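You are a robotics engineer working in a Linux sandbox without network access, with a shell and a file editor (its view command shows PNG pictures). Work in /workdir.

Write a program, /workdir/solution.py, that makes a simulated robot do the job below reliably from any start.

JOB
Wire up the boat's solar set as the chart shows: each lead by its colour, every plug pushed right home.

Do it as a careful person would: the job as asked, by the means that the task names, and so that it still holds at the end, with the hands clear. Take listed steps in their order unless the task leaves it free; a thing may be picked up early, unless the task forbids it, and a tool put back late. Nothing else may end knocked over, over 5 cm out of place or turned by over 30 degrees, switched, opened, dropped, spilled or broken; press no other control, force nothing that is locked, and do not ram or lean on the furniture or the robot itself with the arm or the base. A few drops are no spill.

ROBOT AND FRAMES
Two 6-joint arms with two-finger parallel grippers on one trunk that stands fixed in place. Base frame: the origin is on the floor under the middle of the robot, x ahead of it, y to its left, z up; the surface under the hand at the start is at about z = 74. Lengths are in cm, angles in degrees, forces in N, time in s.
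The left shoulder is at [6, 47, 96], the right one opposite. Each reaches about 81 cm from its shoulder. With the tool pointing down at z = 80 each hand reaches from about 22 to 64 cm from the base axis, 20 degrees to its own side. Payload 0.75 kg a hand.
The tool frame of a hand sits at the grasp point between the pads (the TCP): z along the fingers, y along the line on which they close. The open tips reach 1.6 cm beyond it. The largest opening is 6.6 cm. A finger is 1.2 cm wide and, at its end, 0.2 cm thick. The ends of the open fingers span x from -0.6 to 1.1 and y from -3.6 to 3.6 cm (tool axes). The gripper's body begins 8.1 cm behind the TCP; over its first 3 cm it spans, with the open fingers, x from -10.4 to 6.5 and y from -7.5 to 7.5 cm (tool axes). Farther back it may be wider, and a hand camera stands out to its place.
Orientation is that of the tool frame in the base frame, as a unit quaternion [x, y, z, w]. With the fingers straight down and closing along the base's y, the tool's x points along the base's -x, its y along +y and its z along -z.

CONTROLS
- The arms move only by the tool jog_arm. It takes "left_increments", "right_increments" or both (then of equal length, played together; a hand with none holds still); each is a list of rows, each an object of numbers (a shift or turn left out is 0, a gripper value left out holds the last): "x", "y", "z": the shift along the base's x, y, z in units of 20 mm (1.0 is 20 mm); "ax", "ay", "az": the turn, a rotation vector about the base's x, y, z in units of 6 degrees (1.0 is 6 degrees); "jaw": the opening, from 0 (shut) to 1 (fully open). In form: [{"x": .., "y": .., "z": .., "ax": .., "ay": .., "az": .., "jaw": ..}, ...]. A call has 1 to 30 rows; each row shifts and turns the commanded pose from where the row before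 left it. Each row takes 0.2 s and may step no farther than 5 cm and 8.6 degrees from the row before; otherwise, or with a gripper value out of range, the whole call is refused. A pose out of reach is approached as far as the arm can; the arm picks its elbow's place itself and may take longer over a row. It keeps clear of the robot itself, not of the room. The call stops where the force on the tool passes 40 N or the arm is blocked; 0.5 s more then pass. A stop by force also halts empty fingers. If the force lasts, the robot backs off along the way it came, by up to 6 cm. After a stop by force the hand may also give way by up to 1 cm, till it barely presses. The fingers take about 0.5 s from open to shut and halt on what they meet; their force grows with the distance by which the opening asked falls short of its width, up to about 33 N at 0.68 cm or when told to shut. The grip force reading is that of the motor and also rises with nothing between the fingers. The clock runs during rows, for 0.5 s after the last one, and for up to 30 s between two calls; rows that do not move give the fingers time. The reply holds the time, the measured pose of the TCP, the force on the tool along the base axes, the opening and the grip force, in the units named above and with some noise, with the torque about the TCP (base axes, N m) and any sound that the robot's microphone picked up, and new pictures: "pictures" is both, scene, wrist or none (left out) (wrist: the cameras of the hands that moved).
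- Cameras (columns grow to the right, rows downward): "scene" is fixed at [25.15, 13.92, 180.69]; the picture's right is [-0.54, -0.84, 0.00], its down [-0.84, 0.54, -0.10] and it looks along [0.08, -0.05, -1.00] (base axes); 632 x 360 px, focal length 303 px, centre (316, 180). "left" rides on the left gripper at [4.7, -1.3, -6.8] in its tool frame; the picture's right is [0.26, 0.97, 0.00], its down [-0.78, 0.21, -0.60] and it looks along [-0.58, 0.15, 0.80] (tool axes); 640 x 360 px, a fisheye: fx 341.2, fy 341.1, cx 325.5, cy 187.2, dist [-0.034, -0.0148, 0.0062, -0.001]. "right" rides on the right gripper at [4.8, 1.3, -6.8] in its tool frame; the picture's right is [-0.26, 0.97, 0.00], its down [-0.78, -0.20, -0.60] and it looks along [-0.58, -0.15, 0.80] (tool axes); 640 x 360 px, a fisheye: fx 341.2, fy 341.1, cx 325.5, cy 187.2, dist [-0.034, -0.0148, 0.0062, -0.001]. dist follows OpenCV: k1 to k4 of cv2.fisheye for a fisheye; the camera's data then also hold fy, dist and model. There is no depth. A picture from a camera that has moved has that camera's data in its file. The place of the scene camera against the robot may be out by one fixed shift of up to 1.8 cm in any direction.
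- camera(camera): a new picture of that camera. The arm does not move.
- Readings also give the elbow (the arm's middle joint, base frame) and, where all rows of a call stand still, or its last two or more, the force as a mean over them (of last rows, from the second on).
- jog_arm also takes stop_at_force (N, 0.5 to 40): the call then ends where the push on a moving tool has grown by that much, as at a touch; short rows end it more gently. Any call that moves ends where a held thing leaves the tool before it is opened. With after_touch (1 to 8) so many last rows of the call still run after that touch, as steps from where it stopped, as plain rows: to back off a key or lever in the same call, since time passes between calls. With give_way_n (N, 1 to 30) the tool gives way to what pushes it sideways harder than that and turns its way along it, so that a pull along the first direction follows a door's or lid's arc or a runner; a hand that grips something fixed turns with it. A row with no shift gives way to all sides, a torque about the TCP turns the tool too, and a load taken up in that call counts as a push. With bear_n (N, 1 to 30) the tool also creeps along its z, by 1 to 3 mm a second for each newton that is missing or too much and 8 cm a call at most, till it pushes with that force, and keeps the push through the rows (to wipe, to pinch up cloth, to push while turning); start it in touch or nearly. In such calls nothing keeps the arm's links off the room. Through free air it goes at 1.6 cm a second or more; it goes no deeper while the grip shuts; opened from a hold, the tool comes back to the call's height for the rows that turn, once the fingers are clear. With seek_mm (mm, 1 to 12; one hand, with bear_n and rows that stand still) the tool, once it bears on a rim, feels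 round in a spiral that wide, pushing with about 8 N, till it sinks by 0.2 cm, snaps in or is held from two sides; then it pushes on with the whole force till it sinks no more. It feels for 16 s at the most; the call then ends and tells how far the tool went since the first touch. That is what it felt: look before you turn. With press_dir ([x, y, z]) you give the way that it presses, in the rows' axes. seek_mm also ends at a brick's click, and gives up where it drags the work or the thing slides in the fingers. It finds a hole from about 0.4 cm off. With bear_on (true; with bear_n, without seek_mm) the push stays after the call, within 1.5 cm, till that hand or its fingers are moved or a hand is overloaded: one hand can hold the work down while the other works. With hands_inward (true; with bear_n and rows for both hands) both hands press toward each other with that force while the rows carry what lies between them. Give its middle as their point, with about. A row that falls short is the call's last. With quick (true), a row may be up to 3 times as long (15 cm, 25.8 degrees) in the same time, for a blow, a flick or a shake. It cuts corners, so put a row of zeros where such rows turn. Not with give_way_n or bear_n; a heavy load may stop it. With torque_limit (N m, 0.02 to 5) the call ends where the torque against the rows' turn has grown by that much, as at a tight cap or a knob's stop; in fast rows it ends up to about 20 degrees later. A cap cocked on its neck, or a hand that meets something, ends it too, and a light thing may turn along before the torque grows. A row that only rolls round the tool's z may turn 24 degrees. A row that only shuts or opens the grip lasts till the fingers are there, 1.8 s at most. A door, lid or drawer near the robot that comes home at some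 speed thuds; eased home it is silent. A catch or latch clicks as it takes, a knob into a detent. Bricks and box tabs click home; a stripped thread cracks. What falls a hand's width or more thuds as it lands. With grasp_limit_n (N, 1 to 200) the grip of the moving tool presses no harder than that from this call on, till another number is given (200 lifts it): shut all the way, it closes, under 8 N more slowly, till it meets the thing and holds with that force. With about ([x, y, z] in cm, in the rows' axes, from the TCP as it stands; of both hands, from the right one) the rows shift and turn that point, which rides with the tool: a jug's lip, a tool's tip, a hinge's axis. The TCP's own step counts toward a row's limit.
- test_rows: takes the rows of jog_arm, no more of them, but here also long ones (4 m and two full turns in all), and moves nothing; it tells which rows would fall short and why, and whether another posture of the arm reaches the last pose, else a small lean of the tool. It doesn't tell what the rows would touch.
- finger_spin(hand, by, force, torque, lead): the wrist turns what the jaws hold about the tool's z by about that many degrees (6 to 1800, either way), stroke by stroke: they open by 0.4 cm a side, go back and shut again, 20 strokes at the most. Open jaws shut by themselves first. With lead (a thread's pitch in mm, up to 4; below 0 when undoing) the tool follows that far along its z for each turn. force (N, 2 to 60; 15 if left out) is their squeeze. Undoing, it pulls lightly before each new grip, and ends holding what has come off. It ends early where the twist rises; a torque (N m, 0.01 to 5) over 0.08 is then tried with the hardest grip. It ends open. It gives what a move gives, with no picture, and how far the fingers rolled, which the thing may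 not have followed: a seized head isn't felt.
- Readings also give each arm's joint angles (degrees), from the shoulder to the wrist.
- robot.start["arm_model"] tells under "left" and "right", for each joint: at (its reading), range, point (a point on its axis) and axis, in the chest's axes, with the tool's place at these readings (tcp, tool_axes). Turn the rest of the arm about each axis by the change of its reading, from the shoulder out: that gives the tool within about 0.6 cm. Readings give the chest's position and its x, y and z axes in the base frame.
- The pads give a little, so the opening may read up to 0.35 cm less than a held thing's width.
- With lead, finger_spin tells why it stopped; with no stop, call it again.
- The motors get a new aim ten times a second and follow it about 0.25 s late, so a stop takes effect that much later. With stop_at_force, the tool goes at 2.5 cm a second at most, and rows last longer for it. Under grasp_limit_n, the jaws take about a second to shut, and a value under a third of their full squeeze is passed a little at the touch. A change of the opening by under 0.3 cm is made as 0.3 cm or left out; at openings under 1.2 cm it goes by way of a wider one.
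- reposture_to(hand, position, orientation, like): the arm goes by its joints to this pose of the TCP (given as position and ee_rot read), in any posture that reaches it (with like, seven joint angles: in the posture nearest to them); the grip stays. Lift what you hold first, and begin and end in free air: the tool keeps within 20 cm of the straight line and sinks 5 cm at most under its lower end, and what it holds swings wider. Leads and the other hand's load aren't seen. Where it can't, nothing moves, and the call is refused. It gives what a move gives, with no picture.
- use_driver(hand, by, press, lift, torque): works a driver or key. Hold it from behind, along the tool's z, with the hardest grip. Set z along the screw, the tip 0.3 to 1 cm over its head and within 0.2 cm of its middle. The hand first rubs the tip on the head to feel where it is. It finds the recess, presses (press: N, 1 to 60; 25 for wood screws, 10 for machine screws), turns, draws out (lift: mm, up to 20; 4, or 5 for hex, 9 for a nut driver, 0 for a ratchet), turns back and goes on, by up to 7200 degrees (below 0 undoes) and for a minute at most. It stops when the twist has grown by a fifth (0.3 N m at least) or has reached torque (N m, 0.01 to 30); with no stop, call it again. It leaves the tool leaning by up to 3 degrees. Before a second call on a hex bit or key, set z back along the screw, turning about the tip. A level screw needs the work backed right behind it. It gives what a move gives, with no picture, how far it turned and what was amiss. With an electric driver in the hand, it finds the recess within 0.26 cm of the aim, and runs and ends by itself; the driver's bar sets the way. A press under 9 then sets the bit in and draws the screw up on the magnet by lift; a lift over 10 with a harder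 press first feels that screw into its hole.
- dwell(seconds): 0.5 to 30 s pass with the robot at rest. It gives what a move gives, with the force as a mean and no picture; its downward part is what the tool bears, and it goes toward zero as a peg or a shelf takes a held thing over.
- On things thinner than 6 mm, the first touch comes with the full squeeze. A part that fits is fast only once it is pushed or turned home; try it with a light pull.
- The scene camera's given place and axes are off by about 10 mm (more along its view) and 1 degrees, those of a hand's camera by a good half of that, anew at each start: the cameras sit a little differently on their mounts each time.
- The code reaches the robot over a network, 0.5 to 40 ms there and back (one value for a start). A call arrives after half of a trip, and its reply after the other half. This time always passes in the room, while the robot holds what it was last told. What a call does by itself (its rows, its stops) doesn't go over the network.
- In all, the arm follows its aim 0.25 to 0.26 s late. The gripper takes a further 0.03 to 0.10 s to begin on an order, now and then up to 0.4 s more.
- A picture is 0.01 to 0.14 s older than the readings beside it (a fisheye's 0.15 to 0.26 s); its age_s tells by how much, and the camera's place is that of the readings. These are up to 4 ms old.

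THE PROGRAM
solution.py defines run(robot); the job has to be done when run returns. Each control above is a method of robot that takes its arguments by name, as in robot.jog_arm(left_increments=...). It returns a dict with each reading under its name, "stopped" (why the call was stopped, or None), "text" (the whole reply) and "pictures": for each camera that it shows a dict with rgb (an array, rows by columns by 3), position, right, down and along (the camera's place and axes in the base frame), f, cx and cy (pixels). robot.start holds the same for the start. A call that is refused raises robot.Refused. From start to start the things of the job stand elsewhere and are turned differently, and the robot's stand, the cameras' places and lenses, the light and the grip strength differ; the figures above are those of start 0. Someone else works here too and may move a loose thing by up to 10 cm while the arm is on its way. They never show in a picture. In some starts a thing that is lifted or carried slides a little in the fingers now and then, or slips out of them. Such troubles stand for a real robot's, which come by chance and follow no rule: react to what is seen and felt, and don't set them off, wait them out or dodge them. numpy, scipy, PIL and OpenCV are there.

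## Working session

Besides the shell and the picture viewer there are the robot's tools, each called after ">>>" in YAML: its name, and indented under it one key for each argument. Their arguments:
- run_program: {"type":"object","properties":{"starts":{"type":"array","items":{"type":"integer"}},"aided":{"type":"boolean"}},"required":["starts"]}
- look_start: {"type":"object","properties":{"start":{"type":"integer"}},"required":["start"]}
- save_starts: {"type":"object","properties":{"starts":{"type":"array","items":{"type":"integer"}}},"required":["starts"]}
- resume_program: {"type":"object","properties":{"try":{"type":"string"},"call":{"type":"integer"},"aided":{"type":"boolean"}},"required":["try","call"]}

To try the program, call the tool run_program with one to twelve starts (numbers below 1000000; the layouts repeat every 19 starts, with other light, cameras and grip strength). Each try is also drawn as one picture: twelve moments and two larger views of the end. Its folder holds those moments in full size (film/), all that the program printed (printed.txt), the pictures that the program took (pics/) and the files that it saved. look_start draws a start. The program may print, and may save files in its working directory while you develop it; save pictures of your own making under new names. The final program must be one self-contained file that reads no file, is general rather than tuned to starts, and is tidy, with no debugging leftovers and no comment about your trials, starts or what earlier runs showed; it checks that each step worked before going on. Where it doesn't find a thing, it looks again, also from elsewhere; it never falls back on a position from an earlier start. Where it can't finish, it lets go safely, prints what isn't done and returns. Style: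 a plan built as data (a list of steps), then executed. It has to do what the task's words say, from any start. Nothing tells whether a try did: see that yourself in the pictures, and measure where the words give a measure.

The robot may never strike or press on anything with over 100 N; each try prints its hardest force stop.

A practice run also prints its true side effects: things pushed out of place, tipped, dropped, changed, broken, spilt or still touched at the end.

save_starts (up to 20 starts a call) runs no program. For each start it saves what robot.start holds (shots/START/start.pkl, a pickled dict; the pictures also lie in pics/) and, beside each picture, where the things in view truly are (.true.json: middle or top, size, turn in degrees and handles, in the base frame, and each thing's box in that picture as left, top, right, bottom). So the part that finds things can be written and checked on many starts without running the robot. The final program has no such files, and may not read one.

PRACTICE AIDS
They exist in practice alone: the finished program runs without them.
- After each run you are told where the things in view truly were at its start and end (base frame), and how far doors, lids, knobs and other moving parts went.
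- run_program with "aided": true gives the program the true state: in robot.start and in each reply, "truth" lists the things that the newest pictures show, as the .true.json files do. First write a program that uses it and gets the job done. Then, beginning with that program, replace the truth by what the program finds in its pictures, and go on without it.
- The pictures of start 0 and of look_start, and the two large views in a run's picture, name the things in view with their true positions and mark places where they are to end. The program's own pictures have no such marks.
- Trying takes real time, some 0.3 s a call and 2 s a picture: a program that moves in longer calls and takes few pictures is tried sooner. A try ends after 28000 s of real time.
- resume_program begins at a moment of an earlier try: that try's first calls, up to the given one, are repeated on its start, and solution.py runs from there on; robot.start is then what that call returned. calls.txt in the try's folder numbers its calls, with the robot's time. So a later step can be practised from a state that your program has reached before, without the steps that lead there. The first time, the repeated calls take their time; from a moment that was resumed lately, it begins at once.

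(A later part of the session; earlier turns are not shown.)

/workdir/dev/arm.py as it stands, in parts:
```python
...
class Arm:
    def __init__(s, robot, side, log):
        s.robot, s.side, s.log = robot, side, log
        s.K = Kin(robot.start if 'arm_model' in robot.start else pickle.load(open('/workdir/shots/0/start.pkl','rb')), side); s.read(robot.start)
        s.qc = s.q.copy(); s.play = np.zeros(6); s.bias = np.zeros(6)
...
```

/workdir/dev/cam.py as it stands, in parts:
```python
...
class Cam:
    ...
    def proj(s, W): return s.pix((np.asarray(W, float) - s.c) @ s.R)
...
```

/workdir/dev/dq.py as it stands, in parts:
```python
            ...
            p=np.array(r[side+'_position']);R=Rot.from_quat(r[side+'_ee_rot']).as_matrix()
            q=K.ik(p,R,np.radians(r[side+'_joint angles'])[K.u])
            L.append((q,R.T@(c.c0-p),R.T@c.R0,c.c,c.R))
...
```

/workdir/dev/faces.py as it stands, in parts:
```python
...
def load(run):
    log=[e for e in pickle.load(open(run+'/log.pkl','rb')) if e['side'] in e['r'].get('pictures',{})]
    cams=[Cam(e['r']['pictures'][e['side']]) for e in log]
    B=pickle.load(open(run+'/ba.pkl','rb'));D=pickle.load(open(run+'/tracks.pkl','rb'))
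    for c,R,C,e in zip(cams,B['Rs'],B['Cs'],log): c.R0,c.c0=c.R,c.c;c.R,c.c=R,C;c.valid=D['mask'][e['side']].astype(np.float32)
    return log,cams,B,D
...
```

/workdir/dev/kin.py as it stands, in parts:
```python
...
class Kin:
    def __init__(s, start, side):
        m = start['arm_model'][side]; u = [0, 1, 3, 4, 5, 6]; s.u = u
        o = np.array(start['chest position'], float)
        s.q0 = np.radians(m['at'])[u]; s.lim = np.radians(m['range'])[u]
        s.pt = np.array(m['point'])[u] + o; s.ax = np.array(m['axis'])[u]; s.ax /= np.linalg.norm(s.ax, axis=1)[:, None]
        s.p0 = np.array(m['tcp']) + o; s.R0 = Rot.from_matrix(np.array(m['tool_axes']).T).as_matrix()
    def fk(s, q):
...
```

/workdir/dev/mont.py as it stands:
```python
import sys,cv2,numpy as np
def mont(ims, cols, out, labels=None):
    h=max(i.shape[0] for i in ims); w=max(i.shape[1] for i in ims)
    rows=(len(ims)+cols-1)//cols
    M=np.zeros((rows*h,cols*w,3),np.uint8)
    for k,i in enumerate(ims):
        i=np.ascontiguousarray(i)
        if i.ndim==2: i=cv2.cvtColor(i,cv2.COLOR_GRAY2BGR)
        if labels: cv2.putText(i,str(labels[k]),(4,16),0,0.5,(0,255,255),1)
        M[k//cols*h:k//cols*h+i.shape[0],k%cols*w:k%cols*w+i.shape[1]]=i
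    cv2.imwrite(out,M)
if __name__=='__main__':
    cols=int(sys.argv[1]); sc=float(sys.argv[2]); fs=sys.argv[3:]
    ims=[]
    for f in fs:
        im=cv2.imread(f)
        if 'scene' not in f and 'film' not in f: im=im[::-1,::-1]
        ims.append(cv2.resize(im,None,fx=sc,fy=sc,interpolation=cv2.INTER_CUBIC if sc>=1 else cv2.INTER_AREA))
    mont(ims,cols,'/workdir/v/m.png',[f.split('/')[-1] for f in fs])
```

View /workdir/v/m.png

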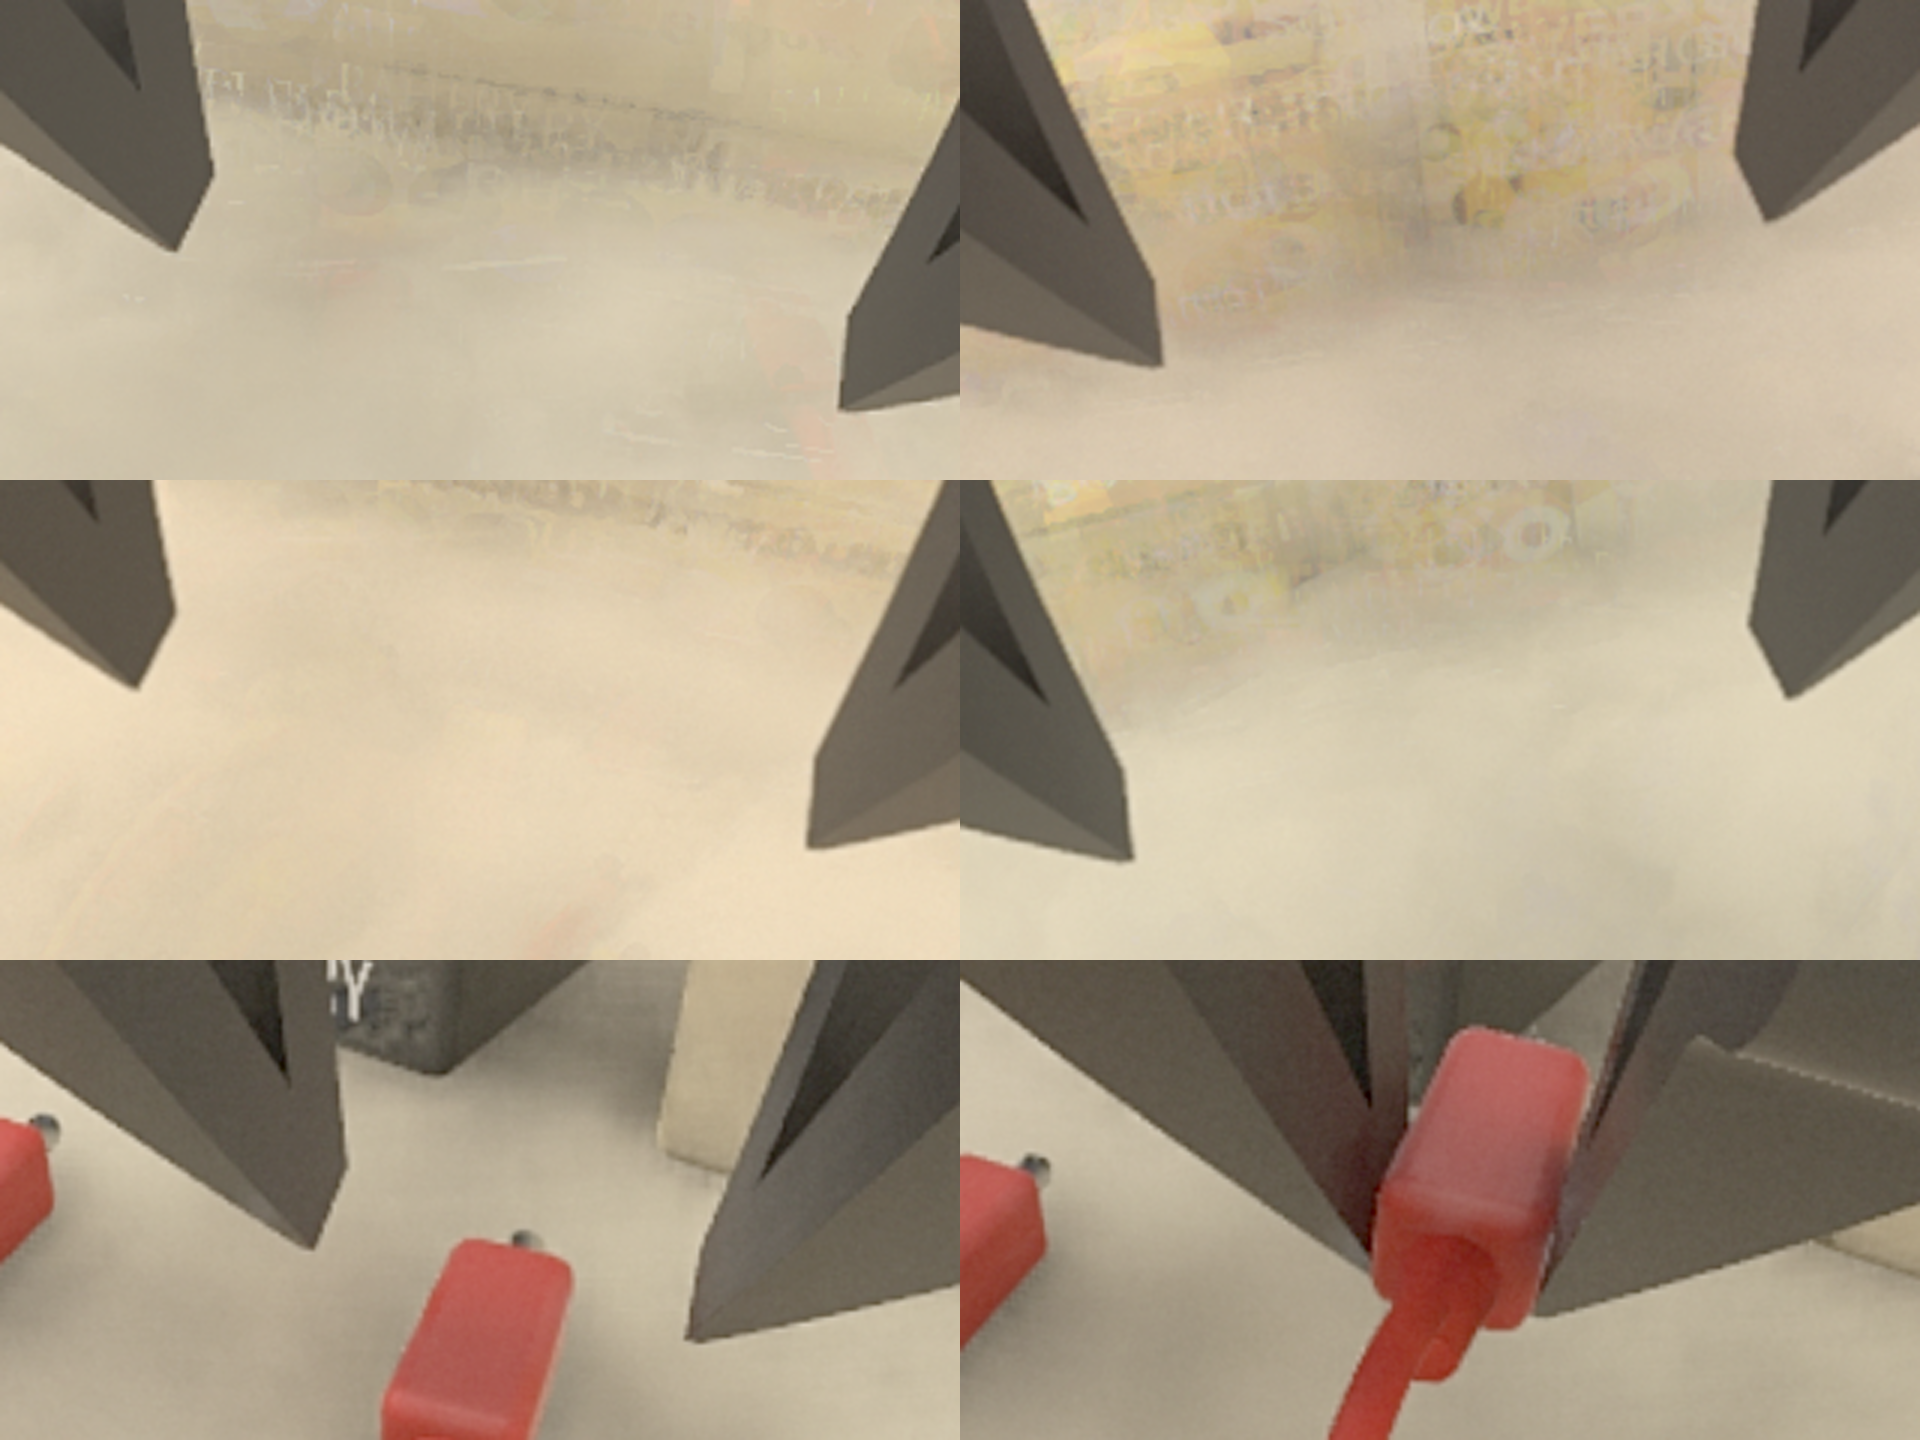

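```bash
cd /workdir; cat > dev/tips1.py <<'E'
import pickle,cv2,numpy as np
from cam import *
from mont import mont
from scipy.optimize import least_squares
np.set_printoptions(suppress=True,linewidth=200,precision=2)
def tips(img,cam,p,R,op):
    g=cv2.GaussianBlur(img.astype(np.float32).mean(2),(0,0),0.7)
    out=[]
    for s in(-1,1):
        T=np.array([[0.6,s*op/2,1.6],[0.6,s*(op/2+1),0.6]])
        uv=cam.proj(p+T@R.T); d=uv[0]-uv[1]; d/=np.linalg.norm(d)
        u0,v0=(uv[0]-45).astype(int); w=g[v0:v0+90,u0:u0+90]
        lo,hi=np.percentile(w,[3,75]); m=(w<lo+0.25*(hi-lo)).astype(np.uint8)
        n,lab,st,_=cv2.connectedComponentsWithStats(m); k=1+st[1:,4].argmax()
        P=np.argwhere(lab==k)[:,::-1]; c=P[(P@d).argmax()]+[u0,v0]
        c2=cv2.cornerSubPix(g,np.float32([[c]]),(6,6),(1,1),(3,30,0.01))[0,0]
        out.append(c2)
    return np.array(out)
A={'left':[],'right':[]};crops=[]
for s in range(19):
    S=pickle.load(open(f'shots/{s}/start.pkl','rb'))
    for side in A:
        cam=Cam(S['pictures'][side]);p=np.array(S[side+'_position']);R=Rot.from_quat(S[side+'_ee_rot']).as_matrix();op=S[side+'_opening']
        uv=tips(cam.rgb,cam,p,R,op)
        T=np.array([[0.6,-op/2,1.6],[0.6,op/2,1.6]])
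        r=least_squares(lambda x:(cam.proj(p+(T-x)@R.T)-uv).ravel(),np.zeros(3))
        print(s,side,op,r.x,r.fun.round(1))
        if np.abs(r.fun).max()<3:A[side].append(r.x)
        for c in uv:
            u,v=c.round().astype(int);im=cv2.resize(cv2.getRectSubPix(cam.rgb[...,::-1].copy(),(25,25),(float(c[0]),float(c[1]))),None,fx=5,fy=5,interpolation=cv2.INTER_CUBIC);cv2.circle(im,(62,62),2,(0,0,255),-1);crops.append(im)
for k in A: print(k,len(A[k]),np.mean(A[k],0),np.std(A[k],0))
mont(crops,12,'v/m.png')
E
python3 dev/tips1.py
```

```text
0 left 6.59 [-0.35  0.25 -0.25] [ 0. -0. -0.  0.]
0 right 6.59 [ 0.47  0.21 -1.  ] [-0.  -0.1  0.   0. ]
1 left 6.6 [ 0.27  0.51 -0.37] [ 0.  -0.1 -0.   0.1]
1 right 6.6 [-0.6   0.2  -0.48] [-0.4 -1.1  0.2  1.1]
2 left 6.6 [ 1.35 -0.05 -1.79] [ -3.7  18.5   5.  -19.6]
2 right 6.6 [-0.37  0.4  -0.13] [-0.2 -0.6  0.1  0.6]
3 left 6.59 [-0.94  0.31  1.  ] [ 0.3 -2.  -0.6  2.1]
3 right 6.59 [-0.33  0.65 -0.28] [ 0.   0.1 -0.  -0.1]
4 left 6.59 [-0.73  0.39  1.04] [ 0.2 -1.1 -0.4  1.2]
4 right 6.59 [-0.04 -0.49 -0.23] [ -5.4 -19.8   3.5  19. ]
5 left 6.6 [ 0.02  0.24 -0.69] [ -3.5  18.8   5.6 -19.7]
5 right 6.6 [-0.81 -0.52  0.43] [ 0.1  0.4 -0.1 -0.4]
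6 left 6.6 [-0.23  0.24  0.28] [-0.2  1.1  0.3 -1.2]
6 right 6.6 [-1.45 -0.58  0.7 ] [-0.2 -0.5  0.1  0.5]
7 left 6.6 [-0.66 -0.04  0.15] [-0.1  0.4  0.1 -0.4]
7 right 6.6 [-0.93 -0.21 -0.27] [-0.3 -1.   0.2  1. ]
8 left 6.6 [-0.43 -0.2   0.11] [-0.2  1.   0.3 -1.1]
8 right 6.6 [ 0.1   0.11 -0.12] [-0.1 -0.5  0.1  0.5]
9 left 6.6 [ 1.51  0.34 -1.77] [ -3.7  18.4   4.8 -19.2]
9 right 6.6 [ 0.03  0.06 -0.38] [-0.2 -0.6  0.1  0.5]
10 left 6.6 [-1.08 -0.43  0.59] [-0.1  0.4  0.2 -0.5]
10 right 6.6 [-0.08  0.69 -0.52] [ 0.  0. -0. -0.]
11 left 6.59 [-0.2   0.03 -0.46] [ 0.1 -0.3 -0.1  0.4]
11 right 6.59 [-0.79  0.17 -0.23] [ 0.3  1.  -0.2 -0.9]
12 left 6.6 [-0.18 -0.07 -0.64] [ 0.1 -0.6 -0.2  0.7]
12 right 6.6 [-0.58 -0.55  0.02] [ 0.1  0.3 -0.1 -0.3]
13 left 6.59 [ 0.73 -0.94 -1.44] [ -4.5  21.4   6.6 -23.4]
13 right 6.59 [-0.03  0.04 -0.44] [ 0.  0. -0. -0.]
14 left 6.59 [-0.41 -0.2   0.95] [-0.  0.  0. -0.]
14 right 6.59 [ 0.09  0.05 -0.43] [-0.4 -1.3  0.2  1.2]
15 left 6.6 [-1.15  0.2   0.32] [-0.1  0.3  0.1 -0.3]
15 right 6.6 [-0.93  0.   -0.37] [ 0.1  0.2 -0.  -0.2]
16 left 6.59 [-0.6   0.27  0.21] [ 0.  -0.1 -0.   0.1]
16 right 6.59 [ 1.28 -0.15 -0.97] [ -3.5 -14.4   2.7  13.5]
17 left 6.6 [ 0.5  -0.24 -0.48] [-0.  0.  0. -0.]
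17 right 6.6 [ 0.37  0.06 -0.34] [-0.  -0.1  0.   0.1]
18 left 6.59 [ 0.27 -0.51  0.28] [-0.   0.1  0.  -0.2]
18 right 6.59 [-0.14  0.12 -0.31] [-0.1 -0.3  0.   0.2]
left 15 [-0.39  0.03  0.18] [0.47 0.3  0.53]
right 17 [-0.35  0.05 -0.24] [0.51 0.35 0.37]
```

View /workdir/v/m.png

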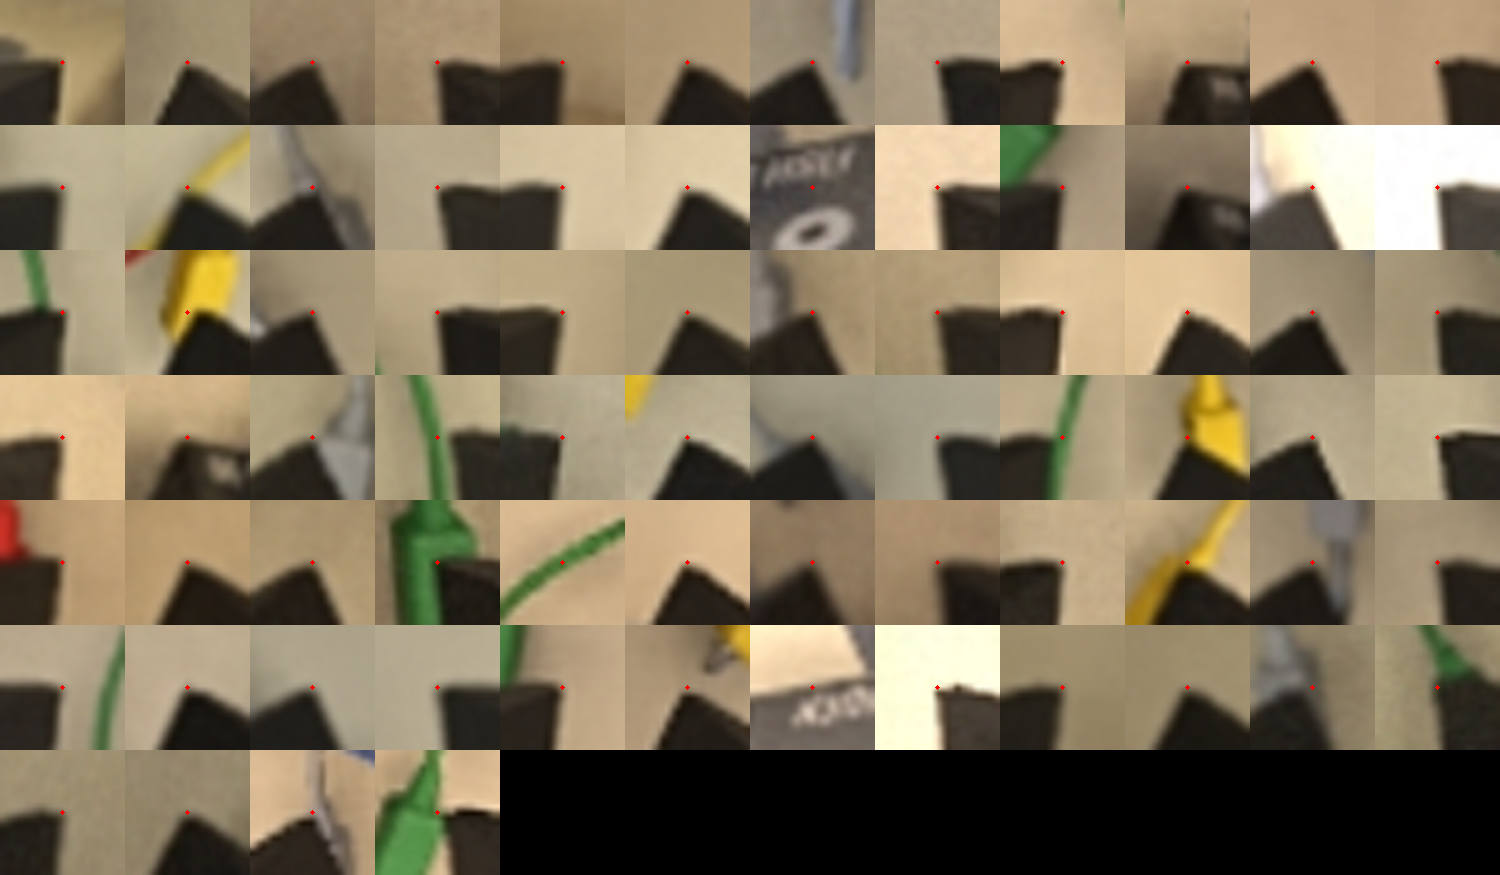

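```bash
cd /workdir; df -h . | tail -1; cat > dev/main.py <<'E'
"""Wire up the boat's solar set: five leads, ten plugs, each pushed in till it clicks.

Lengths are in cm. The rings printed round the sockets and the hands' own fingertips serve to
calibrate joints and hand cameras; all moves are planned in the frame that this gives.
"""
from collections import namedtuple

import cv2
import numpy as np
from scipy.optimize import least_squares
from scipy.spatial.transform import Rotation

# The sockets: how far left of the controller's middle, and a light (1) or dark (-1) ring.
SOCKETS = {
    "solar panel OUT": (30.25, 1),
    "battery pack OUT": (19.0, 1),
    "controller PANEL": (8.3, -1),
    "controller BATTERY": (2.8, -1),
    "controller LOAD A": (-2.8, -1),
    "controller LOAD B": (-8.3, -1),
    "aerator POWER": (-17.0, -1),
    "fish finder POWER": (-26.0, 1),
    "fish finder SONAR": (-31.6, 1),
    "transducer SIGNAL": (-41.7, 1),
}

# The leads: the chart's two sockets, the pin's length, and the tint against the table
# (log red over green, log yellow over blue).
Lead = namedtuple("Lead", "sockets pin tint")
LEADS = {
    "yellow": Lead(("solar panel OUT", "controller PANEL"), 1.0, (0.13, 1.25)),
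    "red": Lead(("battery pack OUT", "controller BATTERY"), 1.0, (1.05, 0.5)),
    "green": Lead(("controller LOAD A", "aerator POWER"), 1.0, (-0.6, 0.1)),
    "blue": Lead(("controller LOAD B", "fish finder POWER"), 1.0, (-0.4, -0.95)),
    "grey": Lead(("fish finder SONAR", "transducer SIGNAL"), 3.0, (-0.07, -0.19)),
}

TABLE = 74.0
SOCKET_LEVEL = TABLE + 4.48
RING = 0.96                            # radius of the ring round a socket
BODY = np.array([1.49, 0.74, 0.74])    # half sizes of a plug's body; its pin points along x
BODY_ROUNDING = 0.27
RESTING = TABLE + BODY[2]              # height of the middle of a plug that lies on the table
FINGERTIP = np.array([1.0, 0.0, 1.6])  # rear corner of a finger's end, tool frame
PITCH = 25.0                           # the fingers lean forward so that the socket stays in view
FULL_OPENING = 6.6
SLACK = np.radians([0.28, 0.68, 0.45, 0.05, 0.05, 0.05])    # lag of each joint by its friction
STIFFNESS = np.degrees([1.5, 4.6, 3.6, 1.0, 2.5, 0.3])      # N m per radian
# Likely errors of an arm: six joint zeros, then its camera's shift and turn on the mount.
ERROR_SPREAD = np.r_[np.radians([1, 1, 1, 3, 3, 3]), [0.6] * 3, np.radians([0.7] * 3)]
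UP = np.array([0.0, 0.0, 1.0])

Pose = namedtuple("Pose", "p R")


class Trouble(Exception):
    """A step has not worked out."""


# ---------------------------------------------------------------- geometry

def turn(vector):
    vector = np.asarray(vector, float)
    return Rotation.from_rotvec(vector.reshape(-1, 3)).as_matrix().reshape(vector.shape + (3,))


def turn_vector(matrix):
    return Rotation.from_matrix(matrix).as_rotvec()


def angle_between(first, second):
    return np.degrees(np.linalg.norm(turn_vector(first @ second.T)))


def unit(vectors):
    return vectors / np.linalg.norm(vectors, axis=-1, keepdims=True)


def compose(outer, inner):
    return Pose(outer.p + outer.R @ inner.p, outer.R @ inner.R)


def inverse(pose):
    return Pose(-pose.R.T @ pose.p, pose.R.T)


def shifted(pose, shift):
    return Pose(pose.p + shift, pose.R)


def level(heading):
    return turn(np.radians(heading) * UP)


def heading_of(pose):
    return np.degrees(np.arctan2(pose.R[1, 0], pose.R[0, 0]))


def tool_axes(heading, pitch):
    """Fingers down, leaning forward by pitch, closing across the heading."""
    return level(heading) @ turn([0, np.radians(180 - pitch), 0])


# ---------------------------------------------------------------- arms

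class Chain:
    """Kinematics of one arm."""
    JOINTS = [0, 1, 3, 4, 5, 6]

    def __init__(self, start, side):
        model = start["arm_model"][side]
        origin, axes = np.array(start["chest position"]), np.array(start["chest axes"])
        self.zero = np.radians(model["at"])[self.JOINTS]
        self.limits = np.radians(model["range"])[self.JOINTS]
        self.points = np.array(model["point"])[self.JOINTS] @ axes + origin
        self.axes = unit(np.array(model["axis"])[self.JOINTS] @ axes)
        self.tool = Pose(np.array(model["tcp"]) @ axes + origin,
                         Rotation.from_matrix((np.array(model["tool_axes"]) @ axes).T).as_matrix())

    def links(self, q):
        """Shift and turn of each link, for one posture or for rows of them."""
        p, R = np.zeros(3), np.eye(3)
        for point, step in zip(self.points, np.moveaxis(turn(self.axes * (q - self.zero)[..., None]), -3, 0)):
            p, R = p + R @ point - R @ step @ point, R @ step
            yield Pose(p, R)

    def pose(self, q):
        *_, last = self.links(q)
        return compose(last, self.tool)

    def jacobian(self, q):
        links = list(self.links(q))
        tcp = compose(links[-1], self.tool).p
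        axes = np.array([link.R @ axis for link, axis in zip(links, self.axes)])
        points = np.array([link.p + link.R @ point for link, point in zip(links, self.points)])
        return np.vstack([np.cross(axes, tcp - points).T, axes.T])

    def solve(self, goal, q):
        weight = np.repeat([1.0, 20.0], 3)
        for _ in range(40):
            now = self.pose(q)
            miss = weight * np.r_[goal.p - now.p, turn_vector(goal.R @ now.R.T)]
            if np.abs(miss).max() < 1e-3:
                break
            J = weight[:, None] * self.jacobian(q)
            q = q + np.clip(np.linalg.solve(J.T @ J + 0.1 * np.eye(6), J.T @ miss), -0.3, 0.3)
        return q


class Arm:
    """One arm with its camera. Commands make up for the joints' errors, friction and sag."""

    def __init__(self, robot, side):
        self.robot, self.side = robot, side
        self.sign = 1 if side == "left" else -1
        self.chain = Chain(robot.start, side)
        self.errors = np.zeros(12)
        self.lag, self.sag = np.zeros(6), np.zeros(6)
        self.read(robot.start)
        self.aim = self.q.copy()
        picture = robot.start["pictures"].get(side) or robot.camera(camera=side)["pictures"][side]
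        self.lens = Lens(picture)
        axes = Rotation.from_matrix(np.array([picture[k] for k in ("right", "down", "along")]).T)
        self.mount = compose(inverse(self.chain.pose(self.q)), Pose(np.array(picture["position"]), axes.as_matrix()))
        self.fingertips = None

    def read(self, reply):
        self.reply = reply
        position, rotation, angles, self.opening, force = (
            reply[f"{self.side}_{name}"] for name in ("position", "ee_rot", "joint angles", "opening", "force"))
        self.force = np.array(force)
        self.q = self.chain.solve(Pose(np.array(position), Rotation.from_quat(rotation).as_matrix()),
                                  np.radians(angles)[Chain.JOINTS])

    @property
    def pose(self):
        return self.chain.pose(self.q + self.errors[:6])

    def posture(self, pose, near):
        return self.chain.solve(pose, near + self.errors[:6]) - self.errors[:6]

    def camera_in_tool(self, errors):
        return Pose(self.mount.p + errors[6:9], turn(errors[9:]) @ self.mount.R)

    def camera(self, q, errors):
        return compose(self.chain.pose(q + errors[:6]), self.camera_in_tool(errors))

    def stretch(self, pose):
        """How far the wrist has to be from the shoulder for this pose of the tool."""
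        wrist = compose(inverse(self.chain.tool), Pose(self.chain.points[4], np.eye(3)))
        return np.linalg.norm(compose(pose, wrist).p - self.chain.points[1])

    def send(self, aims, opening=None):
        """Command these joint aims in turn; tell whether the arm went through with them."""
        rows, last = [], self.chain.pose(self.aim)
        for aim in aims:
            pose = self.chain.pose(aim)
            step = np.r_[(pose.p - last.p) / 2, np.degrees(turn_vector(pose.R @ last.R.T)) / 6]
            parts = int(max(np.linalg.norm(step[:3]) / 2.2, np.linalg.norm(step[3:]) / 1.3)) + 1
            row = dict(zip(("x", "y", "z", "ax", "ay", "az"), map(float, step / parts)))
            if opening is not None:
                row["jaw"] = float(opening / FULL_OPENING)
            rows += [row] * parts
            last = pose
        self.aim = aims[-1]
        for first in range(0, len(rows), 30):
            self.read(self.robot.jog_arm(**{f"{self.side}_increments": rows[first:first + 30]}))
            if self.reply["stopped"] or "out of reach" in self.reply["text"]:
                self.aim, self.lag = self.q.copy(), np.zeros(6)
                return False
        return True

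    def move(self, *poses, step=3.0, rest=0, opening=None):
        """Go through the poses in straight lines, step cm to a row, and rest for so many rows."""
        aims, q, last = [], self.q, self.pose
        for pose in poses:
            shift, swing = pose.p - last.p, turn_vector(pose.R @ last.R.T)
            count = int(max(np.linalg.norm(shift) / step, np.degrees(np.linalg.norm(swing)) / 6)) + 1
            for share in np.arange(1, count + 1) / count:
                after = self.posture(Pose(last.p + share * shift, turn(share * swing) @ last.R), q)
                self.lag = np.where(np.abs(after - q) > np.radians(0.03), np.sign(after - q) * SLACK, self.lag)
                q = after
                aims.append(q + self.lag + self.sag)
            last = pose
        arrived = self.send(aims + aims[-1:] * rest, opening)
        if arrived:
            self.sag = self.aim - self.q - self.lag
        return arrived

    def press(self, pose, point, direction, force):
        """Aim at the pose, and beyond it by as much as the joints yield to a push at the point."""
        q = self.posture(pose, self.q)
        J = self.chain.jacobian(q + self.errors[:6])
        self.lag = np.sign(np.linalg.solve(J, np.r_[direction, 0, 0, 0])) * SLACK
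        load = np.r_[direction, np.cross(pose.R @ point, direction)] * force / 100
        return self.send([q + self.lag + self.sag + J.T @ load / STIFFNESS] * 2)

    def set_opening(self, opening):
        self.send([self.aim] * 4, opening)

    def look(self):
        return View(self, self.robot.camera(camera=self.side)["pictures"][self.side]["rgb"])


# ---------------------------------------------------------------- pictures

class Lens:
    """A fisheye."""

    def __init__(self, picture):
        self.focus = np.array([picture["f"], picture["fy"]])
        self.centre = np.array([picture["cx"], picture["cy"]])
        self.bending = [*picture["dist"][::-1], 1.0]

    def pixels(self, points):
        radius = np.hypot(points[..., 0], points[..., 1]) + 1e-9
        angle = np.minimum(np.arctan2(radius, points[..., 2]), 1.5)
        scale = angle * np.polyval(self.bending, angle ** 2) / radius
        return points[..., :2] * scale[..., None] * self.focus + self.centre

    def rays(self, pixels):
        flat = (pixels - self.centre) / self.focus
        angle = radius = np.linalg.norm(flat, axis=-1, keepdims=True) + 1e-9
        for _ in range(8):
            angle = radius / np.polyval(self.bending, angle ** 2)
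        return np.concatenate([flat * np.sin(angle) / radius, np.cos(angle)], -1)


def sample(image, pixels, outside=np.nan):
    grid = pixels.reshape(len(pixels), -1, 2).astype(np.float32)
    values = cv2.remap(image, grid, None, cv2.INTER_LINEAR, borderValue=(outside,) * 3)
    return values.reshape(pixels.shape[:-1] + image.shape[2:])


def peaks(score, least, apart):
    """Columns and rows of the local maxima, the best first."""
    rows, columns = np.nonzero((score >= cv2.dilate(score, np.ones((apart, apart)))) & (score > least))
    return np.c_[columns, rows][np.argsort(-score[rows, columns])]


class View:
    """A hand camera's picture with the posture that it was taken in."""

    def __init__(self, arm, rgb):
        self.arm, self.lens, self.q = arm, arm.lens, arm.q
        self.rgb = np.asarray(rgb, np.float32)
        self.light = np.log(self.rgb[..., :2].mean(2) + 15)

    @property
    def camera(self):
        return self.arm.camera(self.q, self.arm.errors)

    def pixels(self, points):
        camera = self.camera
        return self.lens.pixels((points - camera.p) @ camera.R)

    def on_plane(self, pixels, point, normal):
        camera = self.camera
        rays = self.lens.rays(pixels) @ camera.R.T
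        return camera.p + rays * ((point - camera.p) @ normal / (rays @ normal))[..., None]


def find_rings(view, face, width, height, shade, least):
    """Pixels of socket rings within so much of the face's origin, in its y-z plane."""
    scale = 12
    across, up = np.meshgrid(*(np.arange(-int(scale * (h + 1.2)), int(scale * (h + 1.2)) + 1) / scale
                               for h in (width, height)))
    points = face.p + across[..., None] * face.R[:, 1] + up[..., None] * face.R[:, 2]
    patch = cv2.GaussianBlur(sample(view.light, view.pixels(points)), (5, 5), 0.8)
    slopes = np.nan_to_num(np.gradient(patch))
    slopes /= np.hypot(*slopes) + 0.012
    offsets = np.mgrid[-14:15, -14:15] / scale
    radius = np.hypot(*offsets) + 1e-9
    rim = np.exp(-((radius - RING) / 0.08) ** 2)
    score = sum(cv2.filter2D(slope, -1, -shade * offset / radius * rim / rim.sum(), borderType=cv2.BORDER_CONSTANT)
                for slope, offset in zip(slopes, offsets))
    found = (fit_ring(view, Pose(points[row, column], face.R), shade) for column, row in peaks(score, least, 25))
    return [pixel for pixel in found if pixel is not None]


def fit_ring(view, guess, shade):
    """The pixel of a ring's centre, from the part of its rim that shows; None for no ring."""
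    angles = np.linspace(0, 2 * np.pi, 48, endpoint=False)
    spokes = np.cos(angles)[:, None] * guess.R[:, 1] + np.sin(angles)[:, None] * guess.R[:, 2]
    radii = RING + np.linspace(-0.3, 0.3, 31)
    profiles = sample(view.rgb[..., :2].mean(2), view.pixels(guess.p + radii[:, None] * spokes[:, None]))
    drop = np.nan_to_num(shade * (profiles[:, :-4] - profiles[:, 4:]))
    near = np.abs(np.arange(drop.shape[1]) - drop.argmax(1)[:, None]) <= 5
    weights = np.maximum(drop - 0.6 * drop.max(1, keepdims=True), 0) * near + 1e-9
    rim = weights @ radii[2:-2] / weights.sum(1)
    terms = np.c_[np.cos(angles), np.sin(angles), np.ones(48)]
    clear = drop.max(1) > max(0.3 * np.percentile(drop.max(1), 70), 3)
    circle = np.array([0, 0, RING])
    for tolerance in (0.2, 0.1, 0.06, 0.04, 0.03, 0.03):
        trust = clear / (1 + ((rim - terms @ circle) / tolerance) ** 2) ** 2
        circle = np.linalg.solve(terms.T * trust @ terms + 0.01 * np.eye(3), terms.T * trust @ rim + [0, 0, 0.01 * RING])
    if np.mean(clear & (np.abs(rim - terms @ circle) < 0.05)) < 0.55 or abs(circle[2] - RING) > 0.12:
        return None
    return view.pixels(guess.p + guess.R[:, 1:] @ circle[:2])


def find_fingertips(views):
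    """Pixels of the two open fingers' rear corners: the fingers alone stay dark in all views."""
    arm = views[0].arm
    image = cv2.GaussianBlur(np.max([view.rgb.max(2) for view in views], 0), (0, 0), 0.7)
    corners = []
    for side in (-1, 1):
        edge = FINGERTIP + [[0, side * FULL_OPENING / 2, 0], [0, side * (FULL_OPENING / 2 + 1), -1]]
        tip, behind = arm.lens.pixels((edge - arm.mount.p) @ arm.mount.R)
        left, top = np.maximum(tip - 65, 0).astype(int)
        window = image[top:top + 130, left:left + 130]
        dark, bright = np.percentile(window, [2, 75])
        _, labels, stats, _ = cv2.connectedComponentsWithStats(np.uint8(window < 0.7 * dark + 0.3 * bright))
        finger = np.argwhere(labels == 1 + stats[1:, cv2.CC_STAT_AREA].argmax())[:, ::-1] + [left, top]
        corner = np.float32([[finger[(finger @ (tip - behind)).argmax()]]])
        corners.append(cv2.cornerSubPix(image, corner, (6, 6), (1, 1), (3, 30, 0.01))[0, 0])
    return np.array(corners)


# ---------------------------------------------------------------- calibration

class Row:
    """The devices' common front, fitted together with the arms' errors to all rings seen."""

    def __init__(self, arms):
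        self.arms = arms
        self.place = None    # x, y and heading of the controller's front
        self.sightings = {arm: [] for arm in arms}

    def socket(self, name, place=None):
        """A socket's mouth, with x pointing into it."""
        x, y, heading = self.place if place is None else place
        axes = level(heading)
        return Pose(np.array([x, y, SOCKET_LEVEL]) + SOCKETS[name][0] * axes[:, 1], axes)

    def gap(self, points):
        """How far in front of the devices these points are."""
        face = self.socket("controller BATTERY")
        return (face.p - points) @ face.R[:, 0]

    def recognise(self, views):
        """Search one arm's views for the pattern of the sockets, wherever the row may stand."""
        rings = []
        for view in views:
            for shade in (1, -1):
                pixels = []
                for ahead in np.arange(12.0, 42.0, 3.0):
                    face = Pose(np.r_[view.camera.p[:2] + [ahead, 0], SOCKET_LEVEL], np.eye(3))
                    for pixel in find_rings(view, face, 30, 3.5, shade, 0.55):
                        if all(np.linalg.norm(pixel - other) > 5 for other in pixels):
                            pixels.append(pixel)
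                rings += [(view, shade, pixel) for pixel in pixels]
        if not rings:
            return False
        spots = np.array([view.on_plane(pixel, SOCKET_LEVEL * UP, UP)[:2] for view, _, pixel in rings])
        offsets, shades = np.array(list(SOCKETS.values())).T
        alike = np.array([shade for _, shade, _ in rings])[:, None] == shades
        best = (0,)
        for heading in np.arange(-20, 21, 2.0):
            axes = level(heading)[:2, :2]
            origins = (spots @ axes)[:, None] - offsets[:, None] * [0, 1]
            for origin in origins[alike]:
                match = alike * np.maximum(1 - (((origins - origin) / [3.5, 2.5]) ** 2).sum(2), 0)
                if match.max(1).sum() > best[0]:
                    best = (match.max(1).sum(), match, np.r_[axes @ origin, heading])
        _, match, place = best
        named = [(view.q, list(SOCKETS)[row.argmax()], pixel) for (view, _, pixel), row in zip(rings, match) if row.any()]
        if len({SOCKETS[name][1] for _, name, _ in named}) < 2 or len({name for _, name, _ in named}) < 4:
            return False
        self.place = place if self.place is None else self.place
        self.sightings[views[0].arm] = named
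        self.adjust()
        return True

    def observe(self, view, names):
        """Look for these sockets' rings where they should be, and learn from those found."""
        found = {}
        for name in names:
            socket = self.socket(name)
            if unit(socket.p - view.camera.p) @ socket.R[:, 0] > 0.45:
                for pixel in find_rings(view, socket, 0.8, 0.8, SOCKETS[name][1], 0.4)[:1]:
                    found[name] = pixel
                    self.sightings[view.arm].append((view.q, name, pixel))
        if found:
            self.adjust()
        return found

    def misses(self, arm, errors, place):
        """What this arm's rings and fingertips are off by, in units of their likely error."""
        misses = [errors / ERROR_SPREAD]
        if arm.fingertips is not None:
            camera = arm.camera_in_tool(errors)
            tips = FINGERTIP + np.outer([-0.5, 0.5], [0, FULL_OPENING, 0])
            misses.append((arm.lens.pixels((tips - camera.p) @ camera.R) - arm.fingertips).ravel() / 0.5)
        if self.sightings[arm]:
            postures, names, pixels = zip(*self.sightings[arm])
            cameras = arm.camera(np.array(postures), errors)
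            mouths = {name: self.socket(name, place).p for name in set(names)}
            points = np.einsum("ni,nij->nj", [mouths[name] for name in names] - cameras.p, cameras.R)
            spread = np.hypot(0.5, 20 / np.linalg.norm(points, axis=1, keepdims=True))
            off = (arm.lens.pixels(points) - pixels) / spread
            misses.append((off / (1 + (off ** 2).sum(1, keepdims=True) / 9) ** 0.3).ravel())
        return np.concatenate(misses)

    def adjust(self):
        def misses(values):
            return np.concatenate([self.misses(arm, errors, values[:3])
                                   for arm, errors in zip(self.arms, values[3:].reshape(-1, 12))])
        guess = np.concatenate([self.place] + [arm.errors for arm in self.arms])
        values = least_squares(misses, guess, x_scale=np.r_[1, 1, 1, ERROR_SPREAD, ERROR_SPREAD], ftol=1e-4).x
        self.place = values[:3]
        for arm, errors in zip(self.arms, values[3:].reshape(-1, 12)):
            arm.errors = errors
E
cat > dev/t_cal.py <<'E'
import sys,pickle,time
sys.path.insert(0,'/workdir/dev')
from main import *
np.set_printoptions(suppress=True,linewidth=200,precision=2)
class Fake: pass
for run,st in(('runs/004_start0',0),('runs/004_start9',9)):
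    rob=Fake();rob.start=pickle.load(open(f'shots/{st}/start.pkl','rb'))
    arms=[Arm(rob,s) for s in('left','right')];row=Row(arms)
    log=pickle.load(open(run+'/log.pkl','rb'))
    for arm in arms:
        V=[]
        for e in log:
            if e['side']==arm.side and arm.side in e['r'].get('pictures',{}):
                arm.read(e['r']);V.append(View(arm,e['r']['pictures'][arm.side]['rgb']))
        arm.fingertips=find_fingertips(V[::4])
        t=time.time();ok=row.recognise(V[::4]);print(arm.side,ok,len(row.sightings[arm]),row.place,np.degrees(arm.errors[:6]),arm.errors[6:9],np.degrees(arm.errors[9:]),'%.1fs'%(time.time()-t))
        print(row.misses(arm,arm.errors,row.place)[12:].round(1))
        t=time.time();n=[len(row.observe(v,SOCKETS)) for v in V];print(n,'%.1fs'%(time.time()-t))
        print(row.place,np.degrees(arm.errors[:6]),arm.errors[6:9],np.degrees(arm.errors[9:]))
        m=row.misses(arm,arm.errors,row.place)[16:];print('rms',m.std(),np.abs(m).max())
E
python3 dev/t_cal.py
```

```text
/dev/vda        252G  1.6G   80G   2% /
left True 14 [50.07 10.    0.06] [-0.   -0.14  0.29  0.72 -1.18 -3.65] [ 0.12  0.29 -0.25] [ 0.24 -0.39  0.03] 2.7s
[-0.  -0.   0.  -0.1 -0.2 -0.2 -0.7  0.4 -0.1  0.1  0.7 -0.3 -0.2  0.1  0.  -0.  -0.5  0.1  0.2  0.2  0.2  0.5  0.7 -0.1  0.4 -0.   0.2  0.   0.   0.  -0.6 -0.2]
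[3, 3, 4, 4, 5, 4, 1, 2, 2, 2, 2, 1, 1, 2, 1, 2, 3, 2, 3, 2, 2, 2] 1.0s
[50.06  9.97 -0.05] [-0.   -0.11  0.22  0.8  -1.16 -3.8 ] [ 0.11  0.29 -0.25] [ 0.24 -0.36  0.04]
rms 0.3514452249268421 1.0004359537920442
right True 19 [50.08  9.99 -0.01] [ 1.01  0.13  0.05 -3.1  -0.78 -0.  ] [ 0.92  0.13 -1.  ] [-0.39 -0.33 -0.09] 3.2s
[-0.2  0.   0.1 -0.1  0.1  0.1  0.  -0.4  0.4  0.1 -0.  -0.1  0.2 -0.   0.4 -0.4  0.3 -0.3  0.  -0.2 -0.1 -0.3  0.1 -0.1 -0.1  1.  -0.4  0.4  0.1 -0.4 -0.2  0.2 -0.3  0.3 -0.4  0.2 -0.3  0.2  0.1
  0.2  0.3 -0.1]
[3, 3, 5, 6, 6, 6, 6, 3, 3, 3, 3, 3, 3, 2, 2, 5, 4, 5, 4, 5, 5, 4] 1.9s
[50.13 10.04  0.03] [ 1.08  0.3  -0.31 -3.23 -0.52  0.08] [ 0.87  0.12 -1.03] [-0.41 -0.04 -0.11]
rms 0.9612262774803707 4.4715288851951405
left True 20 [55.7  10.8   0.65] [-0.   -0.04 -0.04 -1.58 -1.24  1.42] [ 0.23 -0.04  0.03] [0.36 0.41 0.43] 3.8s
[-0.1 -0.2  0.   0.2 -0.6  0.2 -0.3 -0.4 -0.1 -0.1 -0.1  0.3 -0.   0.2  0.4  0.2  0.5  0.2  0.1  0.2  0.3  0.2 -0.2 -0.1 -0.3  0.1 -0.5 -0.  -0.2 -0.  -0.2  0.1  0.8  0.2  0.1 -0.5  0.4 -0.3  0.2
 -0.3 -0.2  0.1 -0.1 -0.2]
[3, 4, 3, 4, 6, 3, 2, 3, 4, 2, 3, 1, 2, 2, 2, 2, 3, 4, 4, 3, 2, 2] 1.1s
[55.72 10.8   0.62] [-0.   -0.04 -0.13 -1.54 -1.13  1.34] [ 0.21 -0.04  0.05] [0.37 0.48 0.43]
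rms 0.3410037754660825 1.0523015403642635
right True 15 [55.19 10.09 -0.2 ] [-0.25  0.04 -0.38  0.43 -0.11  0.72] [ 0.4   0.09 -0.23] [ 0.2  -0.36  0.54] 3.3s
[-0.1 -0.1  0.   0.1 -0.2 -0.2 -0.1  0.3  0.2  0.2  0.2  0.   0.1 -0.3  0.3 -0.2 -0.5 -0.5 -0.5 -0.1  0.1  0.1  0.2  0.2  0.1  0.2  0.5 -0.4  0.2  0.4 -0.5 -0.1 -0.1  0.2]
[2, 3, 4, 4, 3, 5, 3, 2, 2, 4, 2, 2, 2, 2, 3, 3, 4, 4, 3, 4, 5, 3] 2.0s
[55.14 10.04 -0.18] [-0.23 -0.09 -0.02  0.54 -0.31  0.77] [ 0.46  0.08 -0.16] [ 0.17 -0.85  0.54]
rms 0.6457598594717575 3.1961292731827236
```

```bash
cd /workdir; cat >> dev/t_cal.py <<'E'
    names=list(SOCKETS);base=row.socket
    def res(v):
        D=v[27:].reshape(10,3)
        row.socket=lambda n,pl=None: shifted(base(n,pl),D[names.index(n)])
        return np.concatenate([row.misses(a,e,v[:3]) for a,e in zip(arms,v[3:27].reshape(2,12))]+[v[27:]/0.1])
    r=least_squares(res,np.r_[row.place,arms[0].errors,arms[1].errors,np.zeros(30)])
    print('FREE',r.x[:3],r.fun.std());print(r.x[27:].reshape(10,3).T)
E
python3 dev/t_cal.py | grep -A3 FREE; python3 - <<'E'
import json,glob
for s in range(0,19):
    T={}
    for f in glob.glob(f'/workdir/shots/{s}/pics/*.true.json'):
        for t in json.load(open(f))['things']: T[t['name']]=t
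    if s==0: print(list(T))
E
grep -v plug runs/004_start0/printed.txt | tail -5; ls runs/004_start0 | head -20
```

```text
FREE [50.16 10.01 -0.07] 0.7305481533312529
[[-0.    0.04  0.01 -0.02 -0.03 -0.02 -0.03  0.01  0.01  0.03]
 [ 0.04 -0.01 -0.   -0.   -0.01 -0.   -0.02 -0.01  0.01  0.02]
 [-0.05 -0.06 -0.04 -0.03 -0.01 -0.01  0.01 -0.   -0.   -0.02]]
--
FREE [55.14 10.03 -0.22] 0.47842854511956284
[[-0.01 -0.02  0.01  0.01  0.03  0.02 -0.01  0.01 -0.   -0.03]
 [ 0.01 -0.02 -0.01  0.   -0.01  0.01  0.01 -0.01 -0.    0.03]
 [ 0.03  0.04  0.03  0.01  0.01  0.01  0.05  0.03  0.04  0.06]]
['yellow lead', 'yellow plug', 'red lead', 'red plug', 'green lead', 'green plug', 'blue lead', 'blue plug', 'grey lead', 'grey plug']
 right t=86.6 cmd [38. -2. 82.] err [-2.71 -1.59  3.81] [-0.4 -0.2  0.6] f [ 2.4  5.6 -1.7] op 6.59 0.1 None wall 2.9
 right t=88.5 cmd [ 38. -10.  82.] err [-2.98 -1.44  4.3 ] [-0.1 -0.1  0.7] f [ 3.1  3.8 -1.4] op 6.59 0.1 None wall 3.0
 right t=90.4 cmd [ 38. -18.  82.] err [-2.92 -1.37  4.6 ] [ 0.4 -0.2  0.4] f [ 2.   3.6 -1.7] op 6.59 0.1 None wall 2.6
 right t=92.3 cmd [ 38. -26.  82.] err [-2.93 -1.31  5.05] [ 0.5 -0.3  0.7] f [ 2.3  2.3 -1.5] op 6.59 0.2 None wall 3.0
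 right t=95.5 cmd [ 25. -42. 100.] err [-2.94 -1.27  5.12] [ 1.3 -0.1 -0.1] f [-0.5  0.6 -2.2] op 6.59 0.0 None wall 3.1
ba.pkl
calls.txt
film
film.png
log.pkl
ortho.npy
pics
printed.txt
solution.py
tracks.pkl
```

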